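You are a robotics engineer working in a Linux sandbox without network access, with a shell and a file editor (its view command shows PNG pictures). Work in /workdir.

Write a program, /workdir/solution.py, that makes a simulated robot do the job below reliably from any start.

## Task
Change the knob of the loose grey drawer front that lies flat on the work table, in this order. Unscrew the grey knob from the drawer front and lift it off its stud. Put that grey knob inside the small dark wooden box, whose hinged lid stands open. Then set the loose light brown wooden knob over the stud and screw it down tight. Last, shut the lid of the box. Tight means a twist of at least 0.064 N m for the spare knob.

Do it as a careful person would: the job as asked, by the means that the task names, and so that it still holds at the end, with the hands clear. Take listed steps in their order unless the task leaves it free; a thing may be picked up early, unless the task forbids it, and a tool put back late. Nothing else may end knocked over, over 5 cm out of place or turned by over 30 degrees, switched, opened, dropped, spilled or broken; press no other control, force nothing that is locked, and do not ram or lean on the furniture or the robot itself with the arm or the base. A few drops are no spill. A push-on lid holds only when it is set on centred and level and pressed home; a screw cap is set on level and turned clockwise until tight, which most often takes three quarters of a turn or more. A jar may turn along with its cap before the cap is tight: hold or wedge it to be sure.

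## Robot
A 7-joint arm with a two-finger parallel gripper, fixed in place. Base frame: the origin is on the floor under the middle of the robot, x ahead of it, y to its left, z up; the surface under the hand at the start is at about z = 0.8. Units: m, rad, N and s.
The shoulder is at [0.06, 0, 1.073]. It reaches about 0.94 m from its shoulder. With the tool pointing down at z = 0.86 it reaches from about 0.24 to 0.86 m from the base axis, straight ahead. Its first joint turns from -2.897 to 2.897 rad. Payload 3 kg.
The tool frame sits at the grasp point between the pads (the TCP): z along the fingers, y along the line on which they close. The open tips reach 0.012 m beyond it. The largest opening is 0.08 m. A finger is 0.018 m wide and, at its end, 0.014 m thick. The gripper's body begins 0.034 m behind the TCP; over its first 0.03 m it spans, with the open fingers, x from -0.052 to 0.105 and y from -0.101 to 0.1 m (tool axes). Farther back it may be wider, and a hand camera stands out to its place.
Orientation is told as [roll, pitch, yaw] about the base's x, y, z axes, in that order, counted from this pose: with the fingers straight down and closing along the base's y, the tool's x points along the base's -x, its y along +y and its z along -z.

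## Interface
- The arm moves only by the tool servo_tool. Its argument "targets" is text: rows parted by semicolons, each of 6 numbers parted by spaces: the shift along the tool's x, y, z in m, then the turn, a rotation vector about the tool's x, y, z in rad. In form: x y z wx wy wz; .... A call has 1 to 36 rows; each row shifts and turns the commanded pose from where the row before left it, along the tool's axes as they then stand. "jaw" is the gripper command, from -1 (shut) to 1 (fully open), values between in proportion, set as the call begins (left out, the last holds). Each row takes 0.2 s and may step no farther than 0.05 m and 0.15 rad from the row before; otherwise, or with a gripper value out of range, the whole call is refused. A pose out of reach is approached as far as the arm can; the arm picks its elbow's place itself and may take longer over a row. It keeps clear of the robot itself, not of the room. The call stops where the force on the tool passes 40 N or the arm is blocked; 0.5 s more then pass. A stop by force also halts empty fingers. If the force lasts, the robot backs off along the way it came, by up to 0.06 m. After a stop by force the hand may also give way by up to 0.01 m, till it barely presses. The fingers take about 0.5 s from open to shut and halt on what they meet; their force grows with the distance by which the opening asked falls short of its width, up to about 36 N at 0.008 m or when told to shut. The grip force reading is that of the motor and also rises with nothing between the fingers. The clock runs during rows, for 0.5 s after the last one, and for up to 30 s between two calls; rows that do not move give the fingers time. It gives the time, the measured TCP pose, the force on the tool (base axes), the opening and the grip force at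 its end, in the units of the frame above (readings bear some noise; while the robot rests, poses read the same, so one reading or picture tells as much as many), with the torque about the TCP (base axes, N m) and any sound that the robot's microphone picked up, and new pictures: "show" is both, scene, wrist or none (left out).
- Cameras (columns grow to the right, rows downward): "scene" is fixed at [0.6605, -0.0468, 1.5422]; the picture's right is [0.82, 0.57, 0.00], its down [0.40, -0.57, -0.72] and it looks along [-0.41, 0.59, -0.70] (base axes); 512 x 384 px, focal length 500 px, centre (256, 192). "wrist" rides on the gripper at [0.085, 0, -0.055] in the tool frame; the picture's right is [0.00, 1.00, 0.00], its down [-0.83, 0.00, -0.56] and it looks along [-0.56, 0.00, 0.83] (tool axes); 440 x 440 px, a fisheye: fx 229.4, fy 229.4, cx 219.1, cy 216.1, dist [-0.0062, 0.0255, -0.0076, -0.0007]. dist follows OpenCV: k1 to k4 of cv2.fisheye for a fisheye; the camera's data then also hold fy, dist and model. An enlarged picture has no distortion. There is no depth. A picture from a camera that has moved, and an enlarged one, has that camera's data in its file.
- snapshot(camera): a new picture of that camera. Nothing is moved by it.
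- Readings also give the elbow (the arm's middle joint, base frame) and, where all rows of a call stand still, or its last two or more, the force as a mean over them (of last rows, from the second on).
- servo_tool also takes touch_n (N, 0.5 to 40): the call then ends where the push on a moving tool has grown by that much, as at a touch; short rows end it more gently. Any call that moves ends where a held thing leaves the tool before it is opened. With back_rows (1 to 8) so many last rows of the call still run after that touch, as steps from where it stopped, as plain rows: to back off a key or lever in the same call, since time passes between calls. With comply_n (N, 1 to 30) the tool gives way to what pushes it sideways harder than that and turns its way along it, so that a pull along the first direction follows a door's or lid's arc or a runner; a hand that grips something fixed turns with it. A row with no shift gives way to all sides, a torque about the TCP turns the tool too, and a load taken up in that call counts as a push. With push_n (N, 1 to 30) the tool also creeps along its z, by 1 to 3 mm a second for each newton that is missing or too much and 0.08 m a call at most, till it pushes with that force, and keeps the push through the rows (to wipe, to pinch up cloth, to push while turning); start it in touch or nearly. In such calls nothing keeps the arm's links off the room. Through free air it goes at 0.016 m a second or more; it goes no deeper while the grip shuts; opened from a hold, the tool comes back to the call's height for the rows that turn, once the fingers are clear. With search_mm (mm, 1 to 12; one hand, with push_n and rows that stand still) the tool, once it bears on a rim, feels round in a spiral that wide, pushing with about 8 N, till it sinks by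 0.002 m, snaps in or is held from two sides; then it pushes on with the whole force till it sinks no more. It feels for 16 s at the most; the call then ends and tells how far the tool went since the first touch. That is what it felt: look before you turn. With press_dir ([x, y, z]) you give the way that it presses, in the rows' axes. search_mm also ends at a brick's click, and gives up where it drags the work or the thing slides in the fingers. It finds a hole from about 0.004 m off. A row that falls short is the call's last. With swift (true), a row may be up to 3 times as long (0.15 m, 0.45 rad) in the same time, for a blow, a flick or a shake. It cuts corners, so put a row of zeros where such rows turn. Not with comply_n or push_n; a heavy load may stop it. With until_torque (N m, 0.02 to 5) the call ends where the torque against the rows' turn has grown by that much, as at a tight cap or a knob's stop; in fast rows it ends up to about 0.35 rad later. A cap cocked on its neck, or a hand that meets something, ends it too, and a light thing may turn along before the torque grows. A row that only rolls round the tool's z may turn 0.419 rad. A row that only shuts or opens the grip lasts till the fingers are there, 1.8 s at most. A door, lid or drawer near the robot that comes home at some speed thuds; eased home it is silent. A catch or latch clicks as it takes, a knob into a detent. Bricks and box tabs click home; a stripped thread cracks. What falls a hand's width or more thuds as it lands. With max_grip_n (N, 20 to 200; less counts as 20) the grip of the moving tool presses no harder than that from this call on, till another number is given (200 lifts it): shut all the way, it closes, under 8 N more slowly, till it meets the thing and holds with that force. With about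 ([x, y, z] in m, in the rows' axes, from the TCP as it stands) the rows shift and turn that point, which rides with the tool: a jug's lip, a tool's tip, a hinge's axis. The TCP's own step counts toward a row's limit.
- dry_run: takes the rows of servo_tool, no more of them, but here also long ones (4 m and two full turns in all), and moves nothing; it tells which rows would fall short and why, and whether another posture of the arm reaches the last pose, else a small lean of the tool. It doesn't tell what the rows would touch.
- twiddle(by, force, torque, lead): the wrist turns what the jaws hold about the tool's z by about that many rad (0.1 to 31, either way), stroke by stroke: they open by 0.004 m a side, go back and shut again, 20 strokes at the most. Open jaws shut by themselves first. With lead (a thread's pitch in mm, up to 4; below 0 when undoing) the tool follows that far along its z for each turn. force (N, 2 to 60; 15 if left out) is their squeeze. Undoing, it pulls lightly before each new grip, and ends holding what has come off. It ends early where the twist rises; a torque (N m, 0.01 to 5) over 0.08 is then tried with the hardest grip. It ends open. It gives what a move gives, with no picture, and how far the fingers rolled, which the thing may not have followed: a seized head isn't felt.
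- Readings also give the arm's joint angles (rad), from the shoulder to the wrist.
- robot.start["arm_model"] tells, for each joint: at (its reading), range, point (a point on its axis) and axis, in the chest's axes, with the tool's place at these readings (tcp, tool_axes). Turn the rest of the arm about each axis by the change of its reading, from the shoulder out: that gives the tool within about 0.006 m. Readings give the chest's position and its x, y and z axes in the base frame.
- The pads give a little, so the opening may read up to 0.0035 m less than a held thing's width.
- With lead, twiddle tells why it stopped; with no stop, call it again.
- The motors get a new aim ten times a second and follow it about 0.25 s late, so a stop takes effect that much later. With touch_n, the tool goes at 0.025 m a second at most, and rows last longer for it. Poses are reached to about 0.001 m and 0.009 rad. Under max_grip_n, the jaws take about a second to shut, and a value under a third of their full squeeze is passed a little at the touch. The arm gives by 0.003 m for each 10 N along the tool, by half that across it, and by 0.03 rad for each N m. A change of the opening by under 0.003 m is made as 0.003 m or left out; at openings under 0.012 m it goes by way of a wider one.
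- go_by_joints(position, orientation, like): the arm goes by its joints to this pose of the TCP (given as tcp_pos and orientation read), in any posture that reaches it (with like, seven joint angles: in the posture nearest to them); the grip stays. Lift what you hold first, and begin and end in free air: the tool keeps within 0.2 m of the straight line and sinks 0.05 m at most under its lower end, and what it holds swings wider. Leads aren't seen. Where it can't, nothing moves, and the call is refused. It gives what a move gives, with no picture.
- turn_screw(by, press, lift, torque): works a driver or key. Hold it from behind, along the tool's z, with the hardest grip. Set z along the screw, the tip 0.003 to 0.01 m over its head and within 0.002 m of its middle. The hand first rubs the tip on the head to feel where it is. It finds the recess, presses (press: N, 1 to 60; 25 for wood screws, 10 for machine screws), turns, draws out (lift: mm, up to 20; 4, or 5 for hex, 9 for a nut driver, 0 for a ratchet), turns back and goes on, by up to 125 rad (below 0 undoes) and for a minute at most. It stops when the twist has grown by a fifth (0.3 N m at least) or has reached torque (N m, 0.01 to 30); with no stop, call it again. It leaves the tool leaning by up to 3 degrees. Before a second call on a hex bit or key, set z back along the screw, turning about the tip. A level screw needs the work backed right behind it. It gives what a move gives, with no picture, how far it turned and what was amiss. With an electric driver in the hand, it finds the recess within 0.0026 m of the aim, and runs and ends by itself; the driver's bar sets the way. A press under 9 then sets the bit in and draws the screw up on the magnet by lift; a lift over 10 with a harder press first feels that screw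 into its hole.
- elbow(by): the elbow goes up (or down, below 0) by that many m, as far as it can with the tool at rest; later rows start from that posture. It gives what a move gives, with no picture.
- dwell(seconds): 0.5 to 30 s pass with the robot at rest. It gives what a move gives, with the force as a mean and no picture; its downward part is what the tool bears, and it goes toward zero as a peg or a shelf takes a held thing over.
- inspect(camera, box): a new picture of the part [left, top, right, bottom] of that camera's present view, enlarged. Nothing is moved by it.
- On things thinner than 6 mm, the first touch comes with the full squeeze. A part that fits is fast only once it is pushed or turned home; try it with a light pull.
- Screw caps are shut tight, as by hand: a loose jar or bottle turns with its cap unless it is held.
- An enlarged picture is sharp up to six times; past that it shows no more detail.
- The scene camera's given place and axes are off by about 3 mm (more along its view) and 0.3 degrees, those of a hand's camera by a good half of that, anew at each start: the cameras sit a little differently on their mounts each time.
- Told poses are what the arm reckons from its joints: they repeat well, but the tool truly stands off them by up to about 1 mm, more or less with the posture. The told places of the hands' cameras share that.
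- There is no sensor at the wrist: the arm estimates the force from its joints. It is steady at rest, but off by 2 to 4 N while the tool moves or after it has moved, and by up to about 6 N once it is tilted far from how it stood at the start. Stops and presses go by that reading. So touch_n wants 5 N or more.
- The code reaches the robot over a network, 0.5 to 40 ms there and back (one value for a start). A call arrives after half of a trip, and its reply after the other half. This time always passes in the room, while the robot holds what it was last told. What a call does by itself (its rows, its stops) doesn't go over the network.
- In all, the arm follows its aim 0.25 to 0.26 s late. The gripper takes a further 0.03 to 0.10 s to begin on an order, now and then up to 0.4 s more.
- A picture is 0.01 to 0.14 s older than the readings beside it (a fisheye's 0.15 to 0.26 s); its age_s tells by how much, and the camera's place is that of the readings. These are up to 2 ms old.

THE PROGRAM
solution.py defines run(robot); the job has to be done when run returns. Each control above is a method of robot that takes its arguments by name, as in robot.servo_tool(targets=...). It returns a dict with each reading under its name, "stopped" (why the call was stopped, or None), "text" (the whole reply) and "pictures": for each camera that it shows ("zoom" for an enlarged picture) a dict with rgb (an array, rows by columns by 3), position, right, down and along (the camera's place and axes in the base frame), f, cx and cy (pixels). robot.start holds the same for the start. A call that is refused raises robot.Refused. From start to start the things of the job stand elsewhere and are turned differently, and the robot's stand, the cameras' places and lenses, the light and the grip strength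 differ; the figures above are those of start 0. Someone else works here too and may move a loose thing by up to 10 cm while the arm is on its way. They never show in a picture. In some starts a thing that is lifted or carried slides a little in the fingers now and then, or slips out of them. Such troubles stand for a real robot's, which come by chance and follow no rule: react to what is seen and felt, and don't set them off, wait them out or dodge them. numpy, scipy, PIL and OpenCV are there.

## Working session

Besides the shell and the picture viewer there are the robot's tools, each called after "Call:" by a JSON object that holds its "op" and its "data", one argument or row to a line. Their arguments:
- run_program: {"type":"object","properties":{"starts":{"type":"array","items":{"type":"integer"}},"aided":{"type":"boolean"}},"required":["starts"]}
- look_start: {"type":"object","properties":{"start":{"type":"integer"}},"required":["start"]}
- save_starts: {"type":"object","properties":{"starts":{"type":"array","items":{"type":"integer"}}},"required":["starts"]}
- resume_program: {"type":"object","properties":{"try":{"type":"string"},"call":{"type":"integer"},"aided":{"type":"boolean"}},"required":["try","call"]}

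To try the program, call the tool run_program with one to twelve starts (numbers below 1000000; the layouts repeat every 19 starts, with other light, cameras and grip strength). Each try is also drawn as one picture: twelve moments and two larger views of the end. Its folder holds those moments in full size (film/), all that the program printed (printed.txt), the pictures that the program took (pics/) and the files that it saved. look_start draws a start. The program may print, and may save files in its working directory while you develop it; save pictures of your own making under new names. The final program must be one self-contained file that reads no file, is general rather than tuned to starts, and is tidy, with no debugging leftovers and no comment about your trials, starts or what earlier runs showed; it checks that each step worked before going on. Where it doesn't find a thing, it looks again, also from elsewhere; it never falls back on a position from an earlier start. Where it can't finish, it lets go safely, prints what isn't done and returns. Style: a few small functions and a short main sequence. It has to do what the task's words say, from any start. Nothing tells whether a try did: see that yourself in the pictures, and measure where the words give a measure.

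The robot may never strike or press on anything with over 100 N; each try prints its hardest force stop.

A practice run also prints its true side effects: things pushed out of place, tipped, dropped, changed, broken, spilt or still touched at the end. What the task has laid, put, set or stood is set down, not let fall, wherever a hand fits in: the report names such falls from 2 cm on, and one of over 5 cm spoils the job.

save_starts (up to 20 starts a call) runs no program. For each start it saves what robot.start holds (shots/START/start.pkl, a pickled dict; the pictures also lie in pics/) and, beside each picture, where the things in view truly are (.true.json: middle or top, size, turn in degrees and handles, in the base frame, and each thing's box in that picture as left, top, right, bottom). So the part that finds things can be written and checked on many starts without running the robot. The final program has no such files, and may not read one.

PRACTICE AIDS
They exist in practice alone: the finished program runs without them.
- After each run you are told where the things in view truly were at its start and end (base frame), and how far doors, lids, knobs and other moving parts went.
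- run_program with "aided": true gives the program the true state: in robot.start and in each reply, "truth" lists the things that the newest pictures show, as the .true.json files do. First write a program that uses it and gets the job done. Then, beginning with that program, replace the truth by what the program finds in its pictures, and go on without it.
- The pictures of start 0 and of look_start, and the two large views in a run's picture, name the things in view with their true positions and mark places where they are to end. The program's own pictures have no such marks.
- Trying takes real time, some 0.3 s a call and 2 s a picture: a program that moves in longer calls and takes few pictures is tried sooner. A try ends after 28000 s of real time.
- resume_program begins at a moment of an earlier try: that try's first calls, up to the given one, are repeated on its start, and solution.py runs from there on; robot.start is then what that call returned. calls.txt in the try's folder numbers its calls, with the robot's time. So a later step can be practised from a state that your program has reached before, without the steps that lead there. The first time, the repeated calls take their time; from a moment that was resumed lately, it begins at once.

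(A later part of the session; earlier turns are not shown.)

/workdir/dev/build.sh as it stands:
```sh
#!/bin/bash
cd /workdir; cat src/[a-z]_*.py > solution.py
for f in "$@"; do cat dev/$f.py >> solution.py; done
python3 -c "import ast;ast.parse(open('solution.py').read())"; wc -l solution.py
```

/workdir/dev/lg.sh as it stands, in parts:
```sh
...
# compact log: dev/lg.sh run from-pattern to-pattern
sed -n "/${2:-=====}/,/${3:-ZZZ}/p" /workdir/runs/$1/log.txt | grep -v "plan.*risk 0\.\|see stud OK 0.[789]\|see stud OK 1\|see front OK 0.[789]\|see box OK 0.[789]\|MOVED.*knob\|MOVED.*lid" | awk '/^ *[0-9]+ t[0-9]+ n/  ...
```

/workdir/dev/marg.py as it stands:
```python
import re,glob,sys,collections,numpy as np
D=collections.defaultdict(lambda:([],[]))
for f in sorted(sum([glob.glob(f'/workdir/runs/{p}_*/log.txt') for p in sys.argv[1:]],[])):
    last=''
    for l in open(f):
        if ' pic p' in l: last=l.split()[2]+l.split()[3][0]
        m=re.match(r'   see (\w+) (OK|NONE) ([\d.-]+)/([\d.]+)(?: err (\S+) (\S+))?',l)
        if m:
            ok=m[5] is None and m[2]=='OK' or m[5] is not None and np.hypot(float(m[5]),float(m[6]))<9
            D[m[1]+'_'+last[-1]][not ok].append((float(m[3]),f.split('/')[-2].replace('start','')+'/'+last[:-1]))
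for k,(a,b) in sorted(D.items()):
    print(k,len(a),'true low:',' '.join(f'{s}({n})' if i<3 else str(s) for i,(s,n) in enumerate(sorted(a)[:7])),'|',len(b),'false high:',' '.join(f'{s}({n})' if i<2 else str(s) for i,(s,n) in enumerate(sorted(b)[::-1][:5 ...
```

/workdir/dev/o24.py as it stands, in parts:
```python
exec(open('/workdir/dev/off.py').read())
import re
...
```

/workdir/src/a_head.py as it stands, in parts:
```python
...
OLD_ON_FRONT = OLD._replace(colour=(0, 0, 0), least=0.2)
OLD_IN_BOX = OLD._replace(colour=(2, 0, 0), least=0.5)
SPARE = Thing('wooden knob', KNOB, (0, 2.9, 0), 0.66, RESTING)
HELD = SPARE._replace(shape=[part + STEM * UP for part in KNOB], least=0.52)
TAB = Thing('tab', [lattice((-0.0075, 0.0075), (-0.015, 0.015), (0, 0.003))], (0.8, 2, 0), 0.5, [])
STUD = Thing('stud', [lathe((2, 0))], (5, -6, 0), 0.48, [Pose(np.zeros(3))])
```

```bash
cd /workdir; sed -i "s/    last=''/    last='p00w'/" dev/marg.py; python3 dev/marg.py 019 021 024 025 029
```

```text
box_s 71 true low: 0.02(019_6/p12) 0.07(021_9/p12) 0.2(025_16/p24) 0.28 0.37 0.46 0.46 | 9 false high: 0.82(025_7/p01) 0.82(021_7/p01) 0.63 0.58 0.49
box_w 136 true low: 0.34(019_2/p59) 0.38(019_2/p69) 0.39(019_2/p87) 0.4 0.4 0.4 0.4 | 69 false high: 0.74(021_3/p54) 0.74(021_3/p131) 0.73 0.72 0.72
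front_s 20 true low: 0.64(019_2/p01) 0.66(019_0/p01) 0.67(021_3/p01) 0.67 0.68 0.69 0.71 | 7 false high: 0.81(021_10/p01) 0.8(025_7/p01) 0.8 0.74 0.71
front_w 149 true low: 0.66(021_16/p12) 0.68(021_16/p18) 0.68(021_16/p24) 0.69 0.7 0.72 0.72 | 0 false high: 
held_z 43 true low: 0.72(019_0/p27) 0.75(019_0/p28) 0.75(021_16/p29) 0.76 0.76 0.76 0.76 | 0 false high: 
inbox_z 47 true low: 0.59(019_14/p26) 0.59(029_3/p17) 0.61(019_14/p44) 0.67 0.69 0.7 0.7 | 28 false high: 0.3(021_3/p146) 0.27(021_3/p95) 0.27 0.27 0.26
new_w 2 true low: 0.45(025_3/p40) 0.56(021_11/p15) | 187 false high: 0.84(021_3/p84) 0.71(021_3/p78) 0.71 0.7 0.7
old_z 17 true low: 0.25(021_18/p25) 0.25(021_18/p26) 0.27(024_18/p15) 0.28 0.4 0.41 0.44 | 99 false high: 0.35(025_3/p91) 0.33(025_3/p29) 0.32 0.31 0.31
spare_w 50 true low: 0.76(025_101/p60) 0.76(025_101/p78) 0.77(025_101/p96) 0.79 0.79 0.79 0.79 | 9 false high: 0.85(025_101/p73) 0.84(025_101/p93) 0.84 0.83 0.83
spare_z 93 true low: 0.77(025_101/p64) 0.82(025_101/p40) 0.82(025_101/p42) 0.82 0.82 0.83 0.86 | 0 false high: 
stud_z 241 true low: 0.11(025_102/p11) 0.13(021_12/p31) 0.15(019_0/p11) 0.15 0.15 0.16 0.16 | 17 false high: 0.32(019_2/p36) 0.29(021_16/p13) 0.29 0.26 0.22
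tab_w 16 true low: 0.65(021_17/p33) 0.71(021_1/p34) 0.76(021_9/p36) 0.78 0.79 0.81 0.81 | 16 false high: 0.21(025_7/p45) 0.21(021_7/p33) 0.2 0.19 0.17
```

```bash
cd /workdir; python3 - <<'E'
import sys; sys.path.insert(0,'/workdir/dev'); from sub import *
sub("colour=(2, 0, 0), least=0.5)","colour=(2, 0, 0), least=0.44)")
sub("(0.8, 2, 0), 0.5, [])","(0.8, 2, 0), 0.45, [])")
E
dev/build.sh probe; rm -rf /tmp/src_030; cp -r src /tmp/src_030
```

```text
1189 solution.py
```

Call:
{"op": "run_program", "data": {
  "starts": [200,201,202,203,204,205,206,207,208,209],
  "aided": true
}}

```text
start 200: the program ran to its end; ended at 925 s after 554 calls; force stops 0; side effects: none; picture: runs/030_start200/film.png
truly, at the start (base frame, m): spare drawer front middle [0.287, 0.619, 0.82], turned 135.0 degrees; wooden knob middle [0.287, 0.619, 0.845], turned 135.0 degrees; keepsake box middle [0.389, 0.375, 0.837], turned 122.0 degrees; keepsake box lid middle [0.333, 0.339, 0.925], turned to 100.0 degrees (shut 0.0, open 100.0)
truly, at the end (base frame, m): spare drawer front middle [0.29, 0.613, 0.82], turned 135.0 degrees; wooden knob middle [0.4, 0.383, 0.825], turned -122.0 degrees; keepsake box middle [0.389, 0.376, 0.837], turned 123.0 degrees; keepsake box lid middle [0.39, 0.376, 0.882], turned to -0.0 degrees (shut 0.0, open 100.0); wood chip middle [0.553, 0.268, 0.802], turned 62.0 degrees; spare knob middle [0.29, 0.613, 0.845], turned 126.0 degrees
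truly, parts that move: keepsake box lid turns from 0 (shut) to 100 (open) degrees: 100 at the start, -0 to 100 on the way, -0 at the end; linen spray bottle trigger turns from 0 (shut) to 20 (open) degrees: -0 at the start, -0 to -0 on the way, -0 at the end; surface cleaner bottle trigger turns from 0 (shut) to 20 (open) degrees: -0 at the start, -0 to -0 on the way, -0 at the end; desk fan vanes turns from 0 (shut) to 180 (open) degrees: 0 at the start, 0 to 0 on the way, 0 at the end; desk fan speed dial turns from 0 (shut) to 120 (open) degrees: 0 at the start, 0 to 0 on the way, 0 at the end

start 201: the program ran to its end; ended at 924 s after 552 calls; force stops 0; side effects: none; picture: runs/030_start201/film.png
truly, at the start (base frame, m): spare drawer front middle [0.286, 0.548, 0.82], turned 135.0 degrees; wooden knob middle [0.286, 0.548, 0.845], turned 135.0 degrees; keepsake box middle [0.54, 0.412, 0.837], turned -152.0 degrees; keepsake box lid middle [0.571, 0.354, 0.925], turned to 100.0 degrees (shut 0.0, open 100.0); linen spray bottle trigger middle [0.53, 0.671, 0.98], turned to -0.0 degrees (shut 0.0, open 20.0); spare knob middle [0.474, 0.587, 0.817], turned 45.0 degrees
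truly, at the end (base frame, m): spare drawer front middle [0.286, 0.546, 0.82], turned 135.0 degrees; wooden knob middle [0.529, 0.422, 0.825], turned -34.0 degrees; keepsake box middle [0.536, 0.411, 0.837], turned -151.0 degrees; keepsake box lid middle [0.536, 0.411, 0.882], turned to -0.0 degrees (shut 0.0, open 100.0); wood chip middle [0.647, 0.329, 0.802], turned 150.0 degrees; sanding block middle [0.728, 0.318, 0.815], turned 140.0 degrees; wood chip middle [0.553, 0.197, 0.802], turned 62.0 degrees; paint brush middle [0.697, 0.527, 0.808], turned 133.0 degrees; linen spray bottle trigger middle [0.53, 0.671, 0.98], turned to -0.0 degrees (shut 0.0, open 20.0); pine offcut middle [0.697, 0.131, 0.809], turned 135.0 degrees; lid middle [0.841, 0.559, 0.899], turned -45.0 degrees; palm sander middle [0.882, 0.239, 0.865], turned -45.0 degrees; linen spray bottle middle [0.552, 0.693, 0.912], turned 45.0 degrees; spare knob middle [0.286, 0.546, 0.845], turned 138.0 degrees; paint jar middle [0.841, 0.559, 0.851], turned -45.0 degrees; rinsing jar middle [0.746, 0.654, 0.867], turned 45.0 degrees
truly, parts that move: keepsake box lid turns from 0 (shut) to 100 (open) degrees: 100 at the start, -0 to 100 on the way, -0 at the end; linen spray bottle trigger turns from 0 (shut) to 20 (open) degrees: -0 at the start, -0 to -0 on the way, -0 at the end; desk fan vanes turns from 0 (shut) to 180 (open) degrees: 0 at the start, 0 to 0 on the way, 0 at the end; sander switch slides from 0 (shut) to 14 (open) mm: 0 at the start, 0 to 0 on the way, 0 at the end; surface cleaner bottle trigger turns from 0 (shut) to 20 (open) degrees: -0 at the start, -0 to -0 on the way, -0 at the end; desk fan speed dial turns from 0 (shut) to 120 (open) degrees: 0 at the start, 0 to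 0 on the way, 0 at the end
unscrew: the knob has slid in the fingers

start 202: the program ran to its end; ended at 835 s after 471 calls; force stops 0; side effects: none; picture: runs/030_start202/film.png
truly, at the start (base frame, m): spare drawer front middle [0.322, 0.654, 0.82], turned 135.0 degrees; wooden knob middle [0.322, 0.654, 0.845], turned 135.0 degrees; keepsake box middle [0.482, 0.349, 0.837], turned 103.0 degrees; keepsake box lid middle [0.418, 0.334, 0.925], turned to 100.0 degrees (shut 0.0, open 100.0)
truly, at the end (base frame, m): spare drawer front middle [0.325, 0.653, 0.82], turned 135.0 degrees; wooden knob middle [0.495, 0.349, 0.825], turned -132.0 degrees; keepsake box middle [0.484, 0.348, 0.837], turned 103.0 degrees; keepsake box lid middle [0.484, 0.348, 0.882], turned to -0.0 degrees (shut 0.0, open 100.0); wood chip middle [0.589, 0.303, 0.802], turned 62.0 degrees; wood chip middle [0.682, 0.435, 0.802], turned 150.0 degrees; spare knob middle [0.325, 0.653, 0.845], turned 110.0 degrees; pine offcut middle [0.732, 0.237, 0.809], turned 135.0 degrees; sanding block middle [0.764, 0.424, 0.815], turned 140.0 degrees
truly, parts that move: keepsake box lid turns from 0 (shut) to 100 (open) degrees: 100 at the start, -0 to 100 on the way, -0 at the end; linen spray bottle trigger turns from 0 (shut) to 20 (open) degrees: -0 at the start, -0 to -0 on the way, -0 at the end; sander switch slides from 0 (shut) to 14 (open) mm: 0 at the start, 0 to 0 on the way, 0 at the end; surface cleaner bottle trigger turns from 0 (shut) to 20 (open) degrees: -0 at the start, -0 to -0 on the way, -0 at the end; desk fan vanes turns from 0 (shut) to 180 (open) degrees: 0 at the start, 0 to 0 on the way, 0 at the end; desk fan speed dial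 turns from 0 (shut) to 120 (open) degrees: 0 at the start, 0 to 0 on the way, 0 at the end
calibrate: the stud is not to be seen

start 203: the program ran to its end; ended at 1110 s after 673 calls; force stops 0; side effects: none; picture: runs/030_start203/film.png
truly, at the start (base frame, m): spare drawer front middle [0.287, 0.619, 0.82], turned 135.0 degrees; wooden knob middle [0.287, 0.619, 0.845], turned 135.0 degrees; keepsake box middle [0.514, 0.469, 0.837], turned 67.0 degrees; keepsake box lid middle [0.453, 0.495, 0.925], turned to 100.0 degrees (shut 0.0, open 100.0)
truly, at the end (base frame, m): spare drawer front middle [0.286, 0.602, 0.82], turned 140.0 degrees; wooden knob middle [0.526, 0.456, 0.825], turned -172.0 degrees; keepsake box middle [0.515, 0.466, 0.837], turned 66.0 degrees; keepsake box lid middle [0.516, 0.465, 0.882], turned to -0.0 degrees (shut 0.0, open 100.0); linen spray bottle trigger middle [0.53, 0.742, 0.98], turned to -0.0 degrees (shut 0.0, open 20.0); spare knob middle [0.286, 0.602, 0.845], turned 53.0 degrees; wood chip middle [0.647, 0.4, 0.802], turned 150.0 degrees; linen spray bottle middle [0.552, 0.764, 0.912], turned 45.0 degrees; wood chip middle [0.553, 0.268, 0.802], turned 62.0 degrees; paint brush middle [0.697, 0.597, 0.808], turned 133.0 degrees; surface cleaner bottle trigger middle [0.625, 0.808, 1.025], turned to -0.0 degrees (shut 0.0, open 20.0); sanding block middle [0.728, 0.389, 0.815], turned 140.0 degrees; cleaning sponge middle [0.325, 0.806, 0.816]; rinsing jar middle [0.746, 0.725, 0.867], turned 45.0 degrees; surface cleaner bottle middle [0.651, 0.834, 0.935], turned 45.0 degrees; desk fan vanes middle [0.441, 0.929, 1.065], turned to 0.0 degrees (shut 0.0, open 180.0)
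truly, parts that move: keepsake box lid turns from 0 (shut) to 100 (open) degrees: 100 at the start, -0 to 100 on the way, -0 at the end; linen spray bottle trigger turns from 0 (shut) to 20 (open) degrees: -0 at the start, -0 to -0 on the way, -0 at the end; desk fan vanes turns from 0 (shut) to 180 (open) degrees: 0 at the start, 0 to 0 on the way, 0 at the end; surface cleaner bottle trigger turns from 0 (shut) to 20 (open) degrees: -0 at the start, -0 to -0 on the way, -0 at the end; sander switch slides from 0 (shut) to 14 (open) mm: 0 at the start, 0 to 0 on the way, 0 at the end; desk fan speed dial turns from 0 (shut) to 120 (open) degrees: 0 at the start, 0 to 0 on the way, 0 at the end
screw_on: the wooden knob has to be stood up first
screw_on: the fingers missed their hold

start 204: the program ran to its end; ended at 868 s after 468 calls; force stops 0; side effects: none; picture: runs/030_start204/film.png
truly, at the start (base frame, m): spare drawer front middle [0.287, 0.619, 0.82], turned 135.0 degrees; wooden knob middle [0.287, 0.619, 0.845], turned 135.0 degrees; keepsake box middle [0.51, 0.462, 0.837], turned -25.0 degrees; keepsake box lid middle [0.538, 0.522, 0.925], turned to 100.0 degrees (shut 0.0, open 100.0)
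truly, at the end (base frame, m): spare drawer front middle [0.287, 0.616, 0.82], turned 134.0 degrees; wooden knob middle [0.505, 0.448, 0.825], turned 92.0 degrees; keepsake box middle [0.509, 0.461, 0.837], turned -25.0 degrees; keepsake box lid middle [0.509, 0.46, 0.882], turned to -0.0 degrees (shut 0.0, open 100.0); linen spray bottle trigger middle [0.53, 0.742, 0.98], turned to -0.0 degrees (shut 0.0, open 20.0); linen spray bottle middle [0.552, 0.764, 0.912], turned 45.0 degrees; paint brush middle [0.697, 0.597, 0.808], turned 133.0 degrees; wood chip middle [0.647, 0.4, 0.802], turned 150.0 degrees; surface cleaner bottle trigger middle [0.625, 0.808, 1.025], turned to -0.0 degrees (shut 0.0, open 20.0); sanding block middle [0.728, 0.389, 0.815], turned 140.0 degrees; spare knob middle [0.287, 0.616, 0.845], turned 147.0 degrees; rinsing jar middle [0.746, 0.725, 0.867], turned 45.0 degrees; lid middle [0.842, 0.629, 0.899], turned -45.0 degrees; wood chip middle [0.553, 0.268, 0.802], turned 62.0 degrees; surface cleaner bottle middle [0.651, 0.834, 0.935], turned 45.0 degrees; paint jar middle [0.842, 0.629, 0.851], turned -45.0 degrees
truly, parts that move: keepsake box lid turns from 0 (shut) to 100 (open) degrees: 100 at the start, -0 to 100 on the way, -0 at the end; linen spray bottle trigger turns from 0 (shut) to 20 (open) degrees: -0 at the start, -0 to -0 on the way, -0 at the end; desk fan vanes turns from 0 (shut) to 180 (open) degrees: 0 at the start, 0 to 0 on the way, 0 at the end; surface cleaner bottle trigger turns from 0 (shut) to 20 (open) degrees: -0 at the start, -0 to -0 on the way, -0 at the end; sander switch slides from 0 (shut) to 14 (open) mm: 0 at the start, 0 to 0 on the way, 0 at the end; desk fan speed dial turns from 0 (shut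) to 120 (open) degrees: 0 at the start, 0 to 0 on the way, 0 at the end

start 205: the program ran to its end; ended at 1061 s after 597 calls; force stops 0; side effects: none; picture: runs/030_start205/film.png
truly, at the start (base frame, m): spare drawer front middle [0.251, 0.583, 0.82], turned 135.0 degrees; wooden knob middle [0.251, 0.583, 0.845], turned 135.0 degrees; keepsake box middle [0.475, 0.475, 0.837], turned -119.0 degrees; keepsake box lid middle [0.533, 0.443, 0.925], turned to 100.0 degrees (shut 0.0, open 100.0)
truly, at the end (base frame, m): spare drawer front middle [0.249, 0.585, 0.82], turned 138.0 degrees; wooden knob middle [0.462, 0.477, 0.825], turned -2.0 degrees; keepsake box middle [0.473, 0.474, 0.837], turned -118.0 degrees; keepsake box lid middle [0.473, 0.475, 0.882], turned to -0.0 degrees (shut 0.0, open 100.0); wood chip middle [0.611, 0.364, 0.802], turned 150.0 degrees; sanding block middle [0.693, 0.353, 0.815], turned 140.0 degrees; paint brush middle [0.661, 0.562, 0.808], turned 133.0 degrees; wood chip middle [0.518, 0.232, 0.802], turned 62.0 degrees; linen spray bottle middle [0.516, 0.728, 0.912], turned 45.0 degrees; lid middle [0.806, 0.594, 0.899], turned -45.0 degrees; rinsing jar middle [0.711, 0.689, 0.867], turned 45.0 degrees; paint jar middle [0.806, 0.594, 0.851], turned -45.0 degrees; sander switch middle [0.8, 0.237, 0.879], slid to 0.0 (shut 0.0, open 0.014); spare knob middle [0.249, 0.585, 0.845], turned 20.0 degrees; pine offcut middle [0.661, 0.166, 0.809], turned 135.0 degrees; surface cleaner bottle middle [0.615, 0.799, 0.935], turned 45.0 degrees
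truly, parts that move: keepsake box lid turns from 0 (shut) to 100 (open) degrees: 100 at the start, -0 to 100 on the way, -0 at the end; desk fan vanes turns from 0 (shut) to 180 (open) degrees: 0 at the start, 0 to 0 on the way, 0 at the end; linen spray bottle trigger turns from 0 (shut) to 20 (open) degrees: -0 at the start, -0 to -0 on the way, -0 at the end; surface cleaner bottle trigger turns from 0 (shut) to 20 (open) degrees: -0 at the start, -0 to -0 on the way, -0 at the end; desk fan speed dial turns from 0 (shut) to 120 (open) degrees: 0 at the start, 0 to 0 on the way, 0 at the end; sander switch slides from 0 (shut) to 14 (open) mm: 0 at the start, 0 to 0 on the way, 0 at the end
unscrew: the knob has slid in the fingers
screw_on: the wooden knob has to be stood up first

start 206: the program ran to its end; ended at 846 s after 478 calls; force stops 0; side effects: none; picture: runs/030_start206/film.png
truly, at the start (base frame, m): spare drawer front middle [0.287, 0.619, 0.82], turned 135.0 degrees; wooden knob middle [0.287, 0.619, 0.845], turned 135.0 degrees; keepsake box middle [0.503, 0.363, 0.837], turned -120.0 degrees; keepsake box lid middle [0.56, 0.329, 0.925], turned to 100.0 degrees (shut 0.0, open 100.0)
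truly, at the end (base frame, m): spare drawer front middle [0.295, 0.617, 0.82], turned 135.0 degrees; wooden knob middle [0.493, 0.367, 0.825], turned 7.0 degrees; keepsake box middle [0.502, 0.361, 0.837], turned -120.0 degrees; keepsake box lid middle [0.502, 0.362, 0.882], turned to -0.0 degrees (shut 0.0, open 100.0); wood chip middle [0.553, 0.268, 0.802], turned 62.0 degrees; wood chip middle [0.647, 0.4, 0.802], turned 150.0 degrees; sanding block middle [0.728, 0.389, 0.815], turned 140.0 degrees; pine offcut middle [0.697, 0.201, 0.809], turned 135.0 degrees; sander switch middle [0.836, 0.272, 0.879], slid to 0.0 (shut 0.0, open 0.014); palm sander middle [0.882, 0.309, 0.865], turned -45.0 degrees; paint brush middle [0.697, 0.597, 0.808], turned 133.0 degrees; lid middle [0.842, 0.629, 0.899], turned -45.0 degrees; spare knob middle [0.295, 0.617, 0.845], turned 106.0 degrees; stirring stick middle [0.909, 0.47, 0.802], turned 138.0 degrees
truly, parts that move: keepsake box lid turns from 0 (shut) to 100 (open) degrees: 100 at the start, -0 to 100 on the way, -0 at the end; linen spray bottle trigger turns from 0 (shut) to 20 (open) degrees: -0 at the start, -0 to -0 on the way, -0 at the end; desk fan vanes turns from 0 (shut) to 180 (open) degrees: 0 at the start, 0 to 0 on the way, 0 at the end; surface cleaner bottle trigger turns from 0 (shut) to 20 (open) degrees: -0 at the start, -0 to -0 on the way, -0 at the end; sander switch slides from 0 (shut) to 14 (open) mm: 0 at the start, 0 to 0 on the way, 0 at the end; desk fan speed dial turns from 0 (shut) to 120 (open) degrees: 0 at the start, 0 to 0 on the way, 0 at the end

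start 207: the program ran to its end; ended at 890 s after 497 calls; force stops 0; side effects: none; picture: runs/030_start207/film.png
truly, at the start (base frame, m): spare drawer front middle [0.286, 0.619, 0.82], turned 135.0 degrees; wooden knob middle [0.286, 0.619, 0.845], turned 135.0 degrees; keepsake box middle [0.498, 0.368, 0.837], turned 127.0 degrees; keepsake box lid middle [0.445, 0.328, 0.925], turned to 100.0 degrees (shut 0.0, open 100.0); pine offcut middle [0.697, 0.202, 0.809], turned 135.0 degrees
truly, at the end (base frame, m): spare drawer front middle [0.286, 0.617, 0.82], turned 135.0 degrees; wooden knob middle [0.508, 0.375, 0.825], turned 139.0 degrees; keepsake box middle [0.498, 0.367, 0.837], turned 127.0 degrees; keepsake box lid middle [0.498, 0.368, 0.882], turned to -0.0 degrees (shut 0.0, open 100.0); wood chip middle [0.553, 0.268, 0.802], turned 62.0 degrees; wood chip middle [0.647, 0.4, 0.802], turned 150.0 degrees; pine offcut middle [0.697, 0.202, 0.809], turned 135.0 degrees; sanding block middle [0.728, 0.389, 0.815], turned 140.0 degrees; spare knob middle [0.286, 0.617, 0.845], turned 99.0 degrees; paint brush middle [0.697, 0.598, 0.808], turned 133.0 degrees
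truly, parts that move: keepsake box lid turns from 0 (shut) to 100 (open) degrees: 100 at the start, -0 to 100 on the way, -0 at the end; linen spray bottle trigger turns from 0 (shut) to 20 (open) degrees: -0 at the start, -0 to -0 on the way, -0 at the end; desk fan vanes turns from 0 (shut) to 180 (open) degrees: 0 at the start, 0 to 0 on the way, 0 at the end; sander switch slides from 0 (shut) to 14 (open) mm: 0 at the start, 0 to 0 on the way, 0 at the end; surface cleaner bottle trigger turns from 0 (shut) to 20 (open) degrees: -0 at the start, -0 to -0 on the way, -0 at the end; desk fan speed dial turns from 0 (shut) to 120 (open) degrees: 0 at the start, 0 to 0 on the way, 0 at the end
unscrew: the knob has slid in the fingers
unscrew: the knob has slid in the fingers
unscrew: the knob has slid in the fingers

start 208: the program ran to its end; ended at 887 s after 523 calls; force stops 0; side effects: none; picture: runs/030_start208/film.png
truly, at the start (base frame, m): spare drawer front middle [0.286, 0.689, 0.82], turned 135.0 degrees; wooden knob middle [0.286, 0.689, 0.845], turned 135.0 degrees; keepsake box middle [0.539, 0.502, 0.837], turned 117.0 degrees; keepsake box lid middle [0.48, 0.472, 0.925], turned to 100.0 degrees (shut 0.0, open 100.0)
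truly, at the end (base frame, m): spare drawer front middle [0.287, 0.697, 0.82], turned 134.0 degrees; wooden knob middle [0.551, 0.514, 0.825], turned -120.0 degrees; keepsake box middle [0.539, 0.504, 0.837], turned 117.0 degrees; keepsake box lid middle [0.54, 0.505, 0.882], turned to -0.0 degrees (shut 0.0, open 100.0); wood chip middle [0.553, 0.338, 0.802], turned 62.0 degrees; wood chip middle [0.647, 0.47, 0.802], turned 150.0 degrees; sanding block middle [0.728, 0.46, 0.815], turned 140.0 degrees; linen spray bottle trigger middle [0.53, 0.813, 0.98], turned to -0.0 degrees (shut 0.0, open 20.0); spare knob middle [0.287, 0.697, 0.845], turned 33.0 degrees; paint brush middle [0.697, 0.668, 0.808], turned 133.0 degrees; pine offcut middle [0.697, 0.272, 0.809], turned 135.0 degrees; linen spray bottle middle [0.552, 0.834, 0.912], turned 45.0 degrees
truly, parts that move: keepsake box lid turns from 0 (shut) to 100 (open) degrees: 100 at the start, -0 to 100 on the way, -0 at the end; linen spray bottle trigger turns from 0 (shut) to 20 (open) degrees: -0 at the start, -0 to -0 on the way, -0 at the end; sander switch slides from 0 (shut) to 14 (open) mm: 0 at the start, 0 to 0 on the way, 0 at the end; surface cleaner bottle trigger turns from 0 (shut) to 20 (open) degrees: -0 at the start, -0 to -0 on the way, -0 at the end; desk fan vanes turns from 0 (shut) to 180 (open) degrees: 0 at the start, 0 to 0 on the way, 0 at the end; desk fan speed dial turns from 0 (shut) to 120 (open) degrees: 0 at the start, 0 to 0 on the way, 0 at the end
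screw_on: the wooden knob has to be stood up first

start 209: the program ran to its end; ended at 732 s after 447 calls; force stops 0; side effects: none; picture: runs/030_start209/film.png
truly, at the start (base frame, m): spare drawer front middle [0.251, 0.583, 0.82], turned 135.0 degrees; wooden knob middle [0.251, 0.583, 0.845], turned 135.0 degrees; keepsake box middle [0.518, 0.392, 0.837], turned 55.0 degrees; keepsake box lid middle [0.464, 0.43, 0.925], turned to 100.0 degrees (shut 0.0, open 100.0); linen spray bottle trigger middle [0.495, 0.707, 0.98], turned to -0.0 degrees (shut 0.0, open 20.0); spare knob middle [0.439, 0.622, 0.817], turned 45.0 degrees; cleaning sponge middle [0.29, 0.771, 0.816]; linen spray bottle middle [0.516, 0.728, 0.912], turned 45.0 degrees; desk fan vanes middle [0.406, 0.893, 1.065], turned to 0.0 degrees (shut 0.0, open 180.0)
truly, at the end (base frame, m): spare drawer front middle [0.246, 0.584, 0.82], turned 138.0 degrees; keepsake box middle [0.518, 0.392, 0.837], turned 55.0 degrees; keepsake box lid middle [0.464, 0.43, 0.925], turned to 100.0 degrees (shut 0.0, open 100.0); desk fan vanes middle [0.406, 0.893, 1.065], turned to 0.0 degrees (shut 0.0, open 180.0)
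truly, parts that move: keepsake box lid turns from 0 (shut) to 100 (open) degrees: 100 at the start, 100 to 100 on the way, 100 at the end; linen spray bottle trigger turns from 0 (shut) to 20 (open) degrees: -0 at the start, -0 to -0 on the way, -0 at the end; desk fan vanes turns from 0 (shut) to 180 (open) degrees: 0 at the start, 0 to 0 on the way, 0 at the end; sander switch slides from 0 (shut) to 14 (open) mm: 0 at the start, 0 to 0 on the way, 0 at the end; surface cleaner bottle trigger turns from 0 (shut) to 20 (open) degrees: -0 at the start, -0 to -0 on the way, -0 at the end; desk fan speed dial turns from 0 (shut) to 120 (open) degrees: 0 at the start, 0 to 0 on the way, 0 at the end
stow: stopped in row 24: the held thing left the tool; the commanded pose is now the measured one
stow: stopped in row 15: the held thing left the tool; the commanded pose is now the measured one
stow: the grey knob is not to be seen
stow: the arm fell short
stow: the grey knob is not to be seen
stow: the grey knob is not to be seen
Not done: stow, calibrate, screw_on, shut_lid
```

```bash
cd /workdir; sed -n '/===== stow/,$p' runs/030_start209/log.txt | grep -v "plan.*risk 0\.[0-4]" | awk '/^ *[0-9]+ t[0-9]+ n/ {if (/stopped/ && !/asked/) print $1,$2,$3,$4,$5,$6,$7; next} / pic p/ {p=$3; next} {print (/  see / ? p : "") $0}' | sed 's/; the commanded.*//; s/  */ /g; s/ [0-9.]*s$//; s/ see / /' | cut -c1-110 | head -90
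```

```text
===== stow bias [0. 0. 0.]
p20 box OK 0.81/0.60 err -0.8 1.8 0.0
193 t350 n33 [0.3838, 0.195, 0.932] [0.003,
## stow: stopped in row 24: the held thing left the tool
 MOVED wooden knob [0.246, 0.584, 0.881] -92.0 -> [0.395, 0.324, 0.815] 165.0 67 None
p21 box OK 0.84/0.34 err 1.4 -1.8 0.0
p22 inbox NONE 0.23/0.15 err 135.1 112.9 13.7 tilt 155/67
p23 front OK 0.87/0.48 err -5.2 -0.9 0.0
p24 old OK 0.23/0.21 err 12.1 290.4 33.2 tilt 155/67
p25 old NONE 0.26/0.00 err 47.5 300.5 2.5 tilt 180/67
p26 old NONE 0.19/0.13 err -221.5 376.6 5.7 tilt 155/67
p27 old NONE 0.19/0.00 err 21.5 311.9 5.7 tilt 155/67
p29 old OK 0.39/0.00 err 0.1 3.8 -0.1 tilt 69/67
p30 old NONE 0.07/0.07 err -202.8 225.0 30.3 tilt 89/67
p31 old NONE 0.19/0.00 err -200.7 390.4 -0.1 tilt 69/67
 plan 2 risk 0.74 top 0.874 to [ 0.38 0.3 0.87 1.02 0.34 -0.21]
p32 old OK 0.54/0.00 err 1.3 -3.2 -0.1 tilt 69/67
 MOVED wooden knob [0.395, 0.324, 0.815] 165.0 -> [0.385, 0.308, 0.862] 165.0 68 None
p33 box OK 0.77/0.56 err -0.8 2.1 0.0
229 t439 n29 [0.4731, 0.2386, 0.955] [-0.136,
## stow: stopped in row 15: the held thing left the tool
 MOVED wooden knob [0.385, 0.308, 0.862] 165.0 -> [0.486, -0.14, 0.815] -171.0 68 None
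p34 box OK 0.88/0.34 err 1.5 -2.1 0.0
p35 inbox NONE 0.22/0.15 err 45.2 577.9 13.7 tilt 155/68
p36 front OK 0.87/0.48 err -4.7 -1.0 0.0
p37 old OK 0.23/0.20 err -356.5 822.6 30.0 tilt 0/68
p38 old NONE 0.22/0.00 err -340.7 795.3 -0.1 tilt 69/68
p39 old NONE 0.20/0.00 err -334.4 803.3 -0.1 tilt 69/68
p41 old NONE 0.15/0.00 err -30.2 579.5 5.7 tilt 155/68
p42 old NONE 0.08/0.08 err -250.6 701.2 33.2 tilt 155/68
p43 old NONE 0.31/0.00 err 58.7 502.8 2.8 tilt 89/68
p45 old NONE 0.20/0.00 err 28.6 481.1 5.7 tilt 155/68
p46 old NONE 0.11/0.05 err -294.6 716.9 27.4 tilt 69/68
p47 old NONE 0.27/0.00 err -285.7 851.7 2.5 tilt 0/68
p49 old NONE 0.11/0.00 err 14.4 543.6 5.7 tilt 155/68
p50 old NONE 0.10/0.08 err -248.2 733.5 30.3 tilt 89/68
p51 old NONE 0.17/0.00 err 34.9 591.8 -0.1 tilt 69/68
p53 old NONE 0.33/0.00 err 97.2 919.4 -0.1 tilt 69/68
p54 old NONE 0.28/0.00 err 62.3 565.2 5.7 tilt 155/68
p55 old OK 0.38/0.00 err -49.3 988.4 2.8 tilt 89/68
 plan 2 risk 254.30 top 0.865 to [ 0.42 0.81 0.86 4.31 0.64 -0.28]
p57 old NONE 0.23/0.00 err 74.0 541.4 5.7 tilt 155/68
p58 old NONE 0.24/0.00 err -298.7 858.4 2.8 tilt 89/68
p59 old NONE 0.15/0.00 err 116.2 772.9 -0.1 tilt 69/68
p61 old NONE 0.29/0.00 err -293.3 856.6 -0.1 tilt 69/68
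p62 old NONE 0.11/0.00 err -216.8 761.3 33.2 tilt 155/68
p63 old NONE 0.20/0.00 err -332.4 810.1 2.8 tilt 89/68
p65 old NONE 0.26/0.00 err -295.3 854.6 2.8 tilt 89/68
p66 old NONE 0.35/0.00 err 148.4 729.8 2.8 tilt 89/68
p67 old NONE 0.11/0.00 err -230.0 761.3 30.0 tilt 180/68
p69 old NONE 0.07/0.04 err -258.0 740.7 30.0 tilt 180/68
p70 old NONE 0.19/0.18 err -341.1 816.1 5.7 tilt 155/68
p71 old NONE 0.20/0.00 err -63.6 490.2 2.8 tilt 89/68
## stow: the grey knob is not to be seen
## stow: the arm fell short
 JOINTS t: 533.2
tcp_pos: [0.2827, 0.4827, 1.12]
orientation: [0.002, -0.003, 0.003]
contact_force: [1.2, 0.1, 0.9]
torque: [-0.01, 0.07, 0.01]
gripper_width: 0.0557
gripper_force: 0.0
joint angles: [0.984, -0.084, 0.152, 2.039, 0.01, 1.183, 1.126]
elbow: [0.0801, 0.0529, 1.395]
chest position: [0.0001, 0.0001, 1.0729]
chest axes: [[1.0, 0.0, 0.0], [0.0, 1.0, 0.0], [0.0, 0.0, 1.0]]
p72 box OK 0.88/0.32 err 1.5 -2.2 0.0
p73 inbox NONE 0.19/0.00 err 26.4 482.8 10.5 tilt 0/68
p74 front OK 0.88/0.47 err -5.4 -0.4 0.0
p75 old OK 0.27/0.24 err -77.1 756.7 33.2 tilt 155/68
p76 old NONE 0.14/0.13 err -75.7 752.2 2.5 tilt 180/68
p77 old NONE 0.21/0.00 err -338.8 813.4 5.7 tilt 155/68
p78 old NONE 0.11/0.00 err -77.7 731.9 -0.1 tilt 69/68
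p79 old NONE 0.20/0.00 err -340.1 809.8 5.7 tilt 155/68
p81 old NONE 0.29/0.00 err 44.2 451.2 -0.1 tilt 69/68
p82 old NONE 0.09/0.00 err -248.6 740.4 33.2 tilt 155/68
p83 old NONE 0.21/0.00 err -290.0 853.1 5.7 tilt 155/68
p85 old NONE 0.19/0.00 err 33.2 481.8 2.8 tilt 89/68
p86 old NONE 0.07/0.00 err -220.3 750.7 27.4 tilt 69/68
p87 old NONE 0.26/0.00 err -285.8 852.0 2.5 tilt 0/68
p89 old NONE 0.11/0.00 err 11.0 538.6 -0.1 tilt 69/68
p90 old NONE 0.15/0.00 err -319.5 753.7 30.3 tilt 89/68
p91 old NONE 0.18/0.00 err 38.1 595.7 2.8 tilt 89/68
p93 old NONE 0.23/0.00 err 59.7 572.2 -0.1 tilt 69/68
p94 old NONE 0.23/0.00 err 120.5 774.6 5.7 tilt 155/68
p95 old NONE 0.29/0.00 err 59.7 566.9 5.7 tilt 155/68
p97 old NONE 0.22/0.00 err 141.6 736.8 -0.1 tilt 69/68
p98 old NONE 0.25/0.00 err -291.4 855.7 5.7 tilt 155/68
p99 old NONE 0.24/0.00 err 73.6 538.4 2.8 tilt 89/68
p101 old NONE 0.26/0.00 err -293.2 856.8 -0.1 tilt 69/68
```

```bash
cd /workdir; for s in 200 201 202 203 204 205 206 207 208 209; do echo "$s came: $(grep '   came' runs/030_start$s/log.txt | awk '{printf "%s ", $2}') twist: $(grep '   twist' runs/030_start$s/log.txt | awk '{printf "%s ", $2}')"; done; grep -B4 "## calibrate" runs/030_start202/log.txt | cut -c1-150;  grep -B14 "## screw_on: the fingers" runs/030_start203/log.txt | cut -c1-170
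```

```text
200 came: 0.57 1.00 0.58 0.93 0.69 0.94 -0.68 0.96 0.55 0.89  twist: 0.00 0.01 0.02 0.02 0.03 0.05 0.11 0.09 0.11 0.11 0.10 0.10 0.11 0.12 0.11 0.10 0.12 0.14 
201 came: 0.23 0.98 0.26 0.88 -0.42 -0.50 0.54 0.79 -0.49 0.85 0.35 0.74  twist: 0.01 0.01 0.02 -0.01 0.01 0.02 0.00 0.01 -0.01 0.02 0.00 0.02 0.04 -0.02 0.01 0.01 -0.02 0.13 
202 came: 0.61 0.90 0.60 0.75 0.59 0.88 -0.72 0.81 0.88 0.99  twist: 0.00 0.01 0.01 0.01 0.31 
203 came: 0.57 0.90 0.49 0.84 0.67 0.85 -0.62 0.81 0.67 1.00  twist: 0.01 0.00 0.02 0.01 0.01 -0.01 0.04 0.07 0.10 0.08 0.07 0.07 0.10 0.12 0.02 0.05 0.02 -0.03 0.07 0.06 0.11 0.09 0.12 0.06 0.07 0.10 0.17 
204 came: 0.42 0.87 0.26 0.89 0.25 0.93 -0.37 0.82 0.50 0.92  twist: 0.00 0.02 0.01 0.02 0.11 0.10 0.09 0.11 0.13 
205 came: 0.12 1.00 0.71 0.85 0.51 0.92 0.55 0.94 -0.27 0.96 0.69 1.14  twist: 0.02 0.00 -0.01 0.01 -0.02 -0.01 -0.01 0.01 0.05 0.00 0.02 -0.01 0.00 -0.01 0.00 -0.02 0.00 0.01 0.12 0.09 0.11 0.14 
206 came: 0.72 0.92 0.66 0.80 0.66 0.81 -0.71 0.80 0.71 0.90  twist: 0.02 0.01 0.00 0.00 0.02 0.00 0.01 -0.01 -0.02 0.01 0.01 0.33 
207 came: 0.10 0.95 0.75 0.82 0.07 0.94 0.77 0.81 0.75 0.87 -0.12 0.96 -0.24 0.73 0.65 1.03  twist: -0.01 0.00 0.02 -0.01 0.02 0.35 
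208 came: 0.40 0.90 0.50 0.81 0.53 0.80 -0.38 0.75 0.42 0.85  twist: 0.00 0.02 -0.02 0.02 0.01 0.02 -0.01 0.01 0.00 0.09 0.12 0.14 
209 came: 0.42 0.84 0.47 0.95 0.34 0.82 -0.57 0.86  twist: 
216 t390 n26  [0.3241, 0.6533, 0.8848] [0.005, 0.004, 1.444] F [-1.6, 0.8, 1.0]  T 0.01 w 0.0499 q7 -0.532  
217 t392 n3  [0.3236, 0.6543, 0.8852] [0.0, -0.003, 1.434] F [-2.5, 1.0, -0.6]  T -0.04 w 0.0499 q7 -0.524  
218 pic p28 zoom
   see stud NONE 0.46/0.00 err -1.2 1.6 0.0
## calibrate: the stud is not to be seen
546 t943 n1 {'jaw': 0.3999999999999999} [0.3002, 0.6222, 0.8507] [-0.014, 0.014, -2.415] F [-0.78, 0.36, 0.03] M T 0.04 w 0.0561 q7 -2.264  
547 t944 n2  [0.2983, 0.6228, 0.8475] [-0.005, 0.016, -2.011] F [0.4, 2.6, -1.0]  T 0.12 w 0.0561 q7 -2.632  
548 t945 n2  [0.2985, 0.6227, 0.8533] [-0.003, 0.016, -2.016] F [-0.4, 0.6, -0.8]  T -0.05 w 0.0561 q7 -2.63  
549 t946 n1 {'jaw': -1, 'max_grip_n': 20} [0.2982, 0.6228, 0.8535] [-0.007, 0.016, -2.016] F [-1.48, 1.49, -0.6] M T -0.12 w 0.0344 q7 -2.63  
550 t947 n2  [0.2982, 0.6228, 0.8535] [-0.005, 0.016, -2.016] F [-2.3, -0.9, 5.4]  T -0.11 w 0.0344 q7 -2.63  
551 t948 n15 {'until_torque': 0.18} [0.3003, 0.6238, 0.8539] [-0.004, 0.017, -2.082] F [0.6, 1.8, -0.6]  T 0.03 w 0.0215 q7 -2.571  stopped in row 2: the torque grew by t
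552 t949 n2  [0.2991, 0.6238, 0.8491] [-0.004, 0.016, -2.089] F [0.1, 1.7, -0.1]  T 0.03 w 0.0 q7 -2.56  
553 t951 n7  [0.2998, 0.6236, 0.8493] [-0.004, 0.014, -2.211] F [-0.9, -0.5, -1.3]  T 0.07 w 0.0 q7 -2.449  
554 t952 n1 {'jaw': 0.3999999999999999} [0.2999, 0.6235, 0.8493] [-0.004, 0.014, -2.211] F [-0.95, -0.56, -1.48] M T 0.1 w 0.0565 q7 -2.449  
   twist -0.03
555 t953 n1 {'jaw': 0.3999999999999999} [0.2999, 0.6235, 0.8492] [-0.004, 0.014, -2.211] F [-0.94, -0.66, -1.53] M T 0.09 w 0.0565 q7 -2.449  
556 t954 n1  [0.2995, 0.6239, 0.8494] [-0.004, 0.016, -2.009] F [0.8, 0.2, -0.5]  T 0.05 w 0.0565 q7 -2.637  
557 t954 n2  [0.2995, 0.6235, 0.8537] [-0.006, 0.016, -2.011] F [-0.3, 1.0, -0.7]  T 0.04 w 0.0565 q7 -2.637  
558 t957 n1 {'jaw': -1, 'max_grip_n': 20} [0.2994, 0.6234, 0.8533] [-0.004, 0.016, -2.011] F [0.03, 0.83, -0.69] M T 0.08 w 0.0 q7 -2.637  
## screw_on: the fingers missed their hold
```

```bash
cd /workdir; grep -n "twist" runs/030_start200/log.txt | head -8; awk '/twist 0.03/{f=1} f{print; n++} n>44{exit}' runs/030_start200/log.txt | cut -c1-165 | sed "s/0.3999999999999999/.4/; s/stopped in/ST/"
```

```text
369:   twist 0.00
397:   twist 0.01
419:   twist 0.02
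465:   twist 0.02
487:   twist 0.03
503:   twist 0.05
525:   twist 0.11
535:   twist 0.09
   twist 0.03
399 t710 n1 {'jaw': .4} [0.2878, 0.6132, 0.8569] [-0.004, 0.002, -2.771] F [-0.54, 0.05, 0.05] M T 0.02 w 0.056 q7 -2.142  
400 t711 n2  [0.2882, 0.6137, 0.8526] [-0.007, 0.0, -2.115] F [0.3, -0.8, -0.6]  T 0.14 w 0.056 q7 -2.731  
401 t712 n2  [0.2877, 0.6131, 0.8562] [-0.005, 0.002, -2.122] F [0.0, 0.0, -1.4]  T 0.1 w 0.056 q7 -2.724  
402 t714 n1 {'jaw': -1, 'max_grip_n': 20} [0.2877, 0.6132, 0.8562] [-0.005, 0.002, -2.122] F [0.07, -0.09, -1.16] M T 0.13 w 0.0346 q7 -2.724  
403 t715 n2  [0.2877, 0.6132, 0.8561] [-0.005, 0.003, -2.122] F [-0.6, -2.6, 4.8]  T 0.12 w 0.0346 q7 -2.724  
404 t718 n16 {'until_torque': 0.18} [0.288, 0.6131, 0.8551] [0.005, 0.002, -0.033] F [-1.7, -2.0, 3.4]  T 0.02 w 0.0344 q7 1.066  
405 t720 n1 {'jaw': .4} [0.2881, 0.613, 0.8551] [0.005, 0.002, -0.033] F [-0.64, -1.4, -0.49] M T 0.04 w 0.0554 q7 1.066  
406 t722 n11  [0.2882, 0.6132, 0.8532] [-0.002, -0.002, -2.116] F [0.0, 0.0, -0.6]  T -0.06 w 0.0554 q7 -2.723  
407 t724 n2  [0.2883, 0.6131, 0.8559] [-0.002, 0.0, -2.121] F [-1.4, 0.1, -0.9]  T -0.07 w 0.0554 q7 -2.719  
408 t725 n1 {'jaw': -1, 'max_grip_n': 20} [0.2878, 0.613, 0.8559] [-0.002, 0.0, -2.121] F [-0.43, -0.29, -0.79] M T -0.07 w 0.0347 q7 -2.717  
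409 t726 n2  [0.2878, 0.6131, 0.8558] [-0.002, 0.0, -2.121] F [-1.2, -2.9, 5.1]  T -0.09 w 0.0347 q7 -2.716  
410 t728 n16 {'until_torque': 0.18} [0.2877, 0.6134, 0.8557] [-0.004, -0.002, 2.74] F [-1.1, -0.9, 0.0]  T 0.12 w 0.0347 q7 -1.426  ST row 7: the torque grew
411 t729 n2  [0.2877, 0.6134, 0.8557] [-0.004, -0.002, 2.733] F [-2.0, -4.8, 7.1]  T 0.09 w 0.0347 q7 -1.419  
412 t731 n7  [0.2877, 0.6135, 0.8557] [-0.004, -0.002, 2.61] F [-1.3, -3.2, 7.0]  T 0.17 w 0.0347 q7 -1.306  
413 t732 n1 {'jaw': .4} [0.2877, 0.6134, 0.8556] [-0.002, -0.002, 2.611] F [-0.05, 0.01, -0.92] M T 0.12 w 0.0557 q7 -1.306  
   twist 0.05
414 t733 n1 {'jaw': .4} [0.2877, 0.6134, 0.8557] [-0.004, -0.002, 2.611] F [-0.05, 0.0, -1.02] M T 0.16 w 0.0557 q7 -1.306  
415 t735 n4  [0.2879, 0.6134, 0.8507] [-0.003, 0.002, -2.11] F [0.8, -1.5, -1.4]  T 0.03 w 0.0557 q7 -2.714  
416 t736 n2  [0.2876, 0.6134, 0.8564] [-0.004, 0.002, -2.115] F [-0.3, -0.8, -1.0]  T -0.04 w 0.0557 q7 -2.712  
417 t737 n1 {'jaw': -1, 'max_grip_n': 20} [0.2877, 0.6133, 0.8563] [-0.004, 0.002, -2.115] F [-0.29, -0.56, -0.92] M T -0.04 w 0.0349 q7 -2.712  
418 t738 n2  [0.2877, 0.6134, 0.8562] [-0.004, 0.002, -2.115] F [-1.0, -3.0, 5.0]  T -0.06 w 0.0349 q7 -2.71  
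419 t744 n16 {'until_torque': 0.18} [0.2881, 0.6133, 0.8557] [0.002, 0.002, -0.03] F [-1.4, -2.2, 3.1]  T -0.02 w 0.0347 q7 1.093  
420 t745 n1 {'jaw': .4} [0.2881, 0.6136, 0.8535] [0.002, 0.0, -0.031] F [-0.54, -0.74, 0.49] M T 0.04 w 0.0557 q7 1.093  
421 t748 n11  [0.2877, 0.6136, 0.853] [-0.004, 0.0, -2.108] F [0.3, 0.1, -0.2]  T 0.09 w 0.0557 q7 -2.717  
422 t749 n2  [0.2875, 0.6134, 0.8554] [0.0, 0.002, -2.113] F [-0.6, -0.5, -0.9]  T 0.04 w 0.0557 q7 -2.71  
423 t750 n1 {'jaw': -1, 'max_grip_n': 20} [0.2877, 0.6133, 0.8553] [-0.002, 0.002, -2.113] F [-0.25, -0.54, -0.82] M T 0.05 w 0.0344 q7 -2.712  
424 t752 n2  [0.2877, 0.6133, 0.8553] [-0.002, 0.002, -2.113] F [-0.6, -2.2, 3.2]  T 0.07 w 0.0344 q7 -2.712  
425 t756 n16 {'until_torque': 0.18} [0.2881, 0.6135, 0.8546] [0.003, -0.004, -0.03] F [-0.9, -1.9, 3.4]  T -0.04 w 0.0344 q7 1.093  
426 t757 n1 {'jaw': .4} [0.2881, 0.6135, 0.8546] [0.005, -0.002, -0.03] F [-0.32, -0.21, -0.51] M T -0.02 w 0.0554 q7 1.093  
427 t760 n11  [0.2881, 0.6135, 0.8527] [-0.005, 0.005, -2.112] F [0.2, -1.2, -0.5]  T 0.12 w 0.0554 q7 -2.702  
428 t761 n2  [0.2875, 0.6133, 0.8553] [-0.003, 0.007, -2.119] F [-0.5, -0.5, -2.2]  T 0.05 w 0.0554 q7 -2.693  
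429 t762 n1 {'jaw': -1, 'max_grip_n': 20} [0.2877, 0.6132, 0.8553] [-0.003, 0.007, -2.121] F [-0.62, -0.67, -2.22] M T 0.07 w 0.035 q7 -2.693  
430 t763 n2  [0.2877, 0.6132, 0.8553] [-0.003, 0.007, -2.121] F [-1.5, -3.2, 3.7]  T 0.07 w 0.035 q7 -2.691  
431 t767 n16 {'until_torque': 0.18} [0.2884, 0.6138, 0.8536] [0.003, -0.007, 0.792] F [0.7, -0.8, -0.1]  T 0.19 w 0.0347 q7 0.356  ST row 15: the torque grew
432 t768 n2  [0.2884, 0.6138, 0.8535] [0.004, -0.009, 0.79] F [-0.5, -3.8, 7.3]  T 0.21 w 0.0347 q7 0.358  
433 t770 n7  [0.2885, 0.6138, 0.8535] [0.005, -0.007, 0.672] F [-2.7, -3.4, 6.2]  T 0.15 w 0.0347 q7 0.466  
434 t771 n1 {'jaw': .4} [0.2886, 0.6137, 0.8534] [0.004, -0.007, 0.674] F [-1.36, -0.26, -1.17] M T 0.04 w 0.0557 q7 0.466  
   twist 0.11
435 t772 n1 {'jaw': .4} [0.2886, 0.6137, 0.8535] [0.004, -0.007, 0.674] F [-1.32, -0.27, -1.19] M T 0.04 w 0.0557 q7 0.466  
436 t774 n9  [0.2889, 0.6138, 0.8499] [-0.007, 0.005, -2.113] F [-0.3, -0.5, -1.3]  T 0.11 w 0.0557 q7 -2.688  
437 t775 n2  [0.2886, 0.6137, 0.8549] [-0.007, 0.005, -2.124] F [-1.0, -0.5, -0.8]  T -0.04 w 0.0557 q7 -2.683  
438 t777 n1 {'jaw': -1, 'max_grip_n': 20} [0.2881, 0.614, 0.8549] [-0.002, 0.009, -2.124] F [-1.03, -0.33, -1.02] M T 0.05 w 0.035 q7 -2.676  
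439 t778 n2  [0.2881, 0.614, 0.8549] [-0.002, 0.011, -2.124] F [-2.3, -2.4, 4.7]  T 0.02 w 0.035 q7 -2.674  
440 t779 n16 {'until_torque': 0.18} [0.2885, 0.6138, 0.8535] [-0.003, 0.012, -2.299] F [-1.4, -0.2, -1.3]  T 0.18 w 0.0346 q7 -2.508  ST row 3: the torque gr
```

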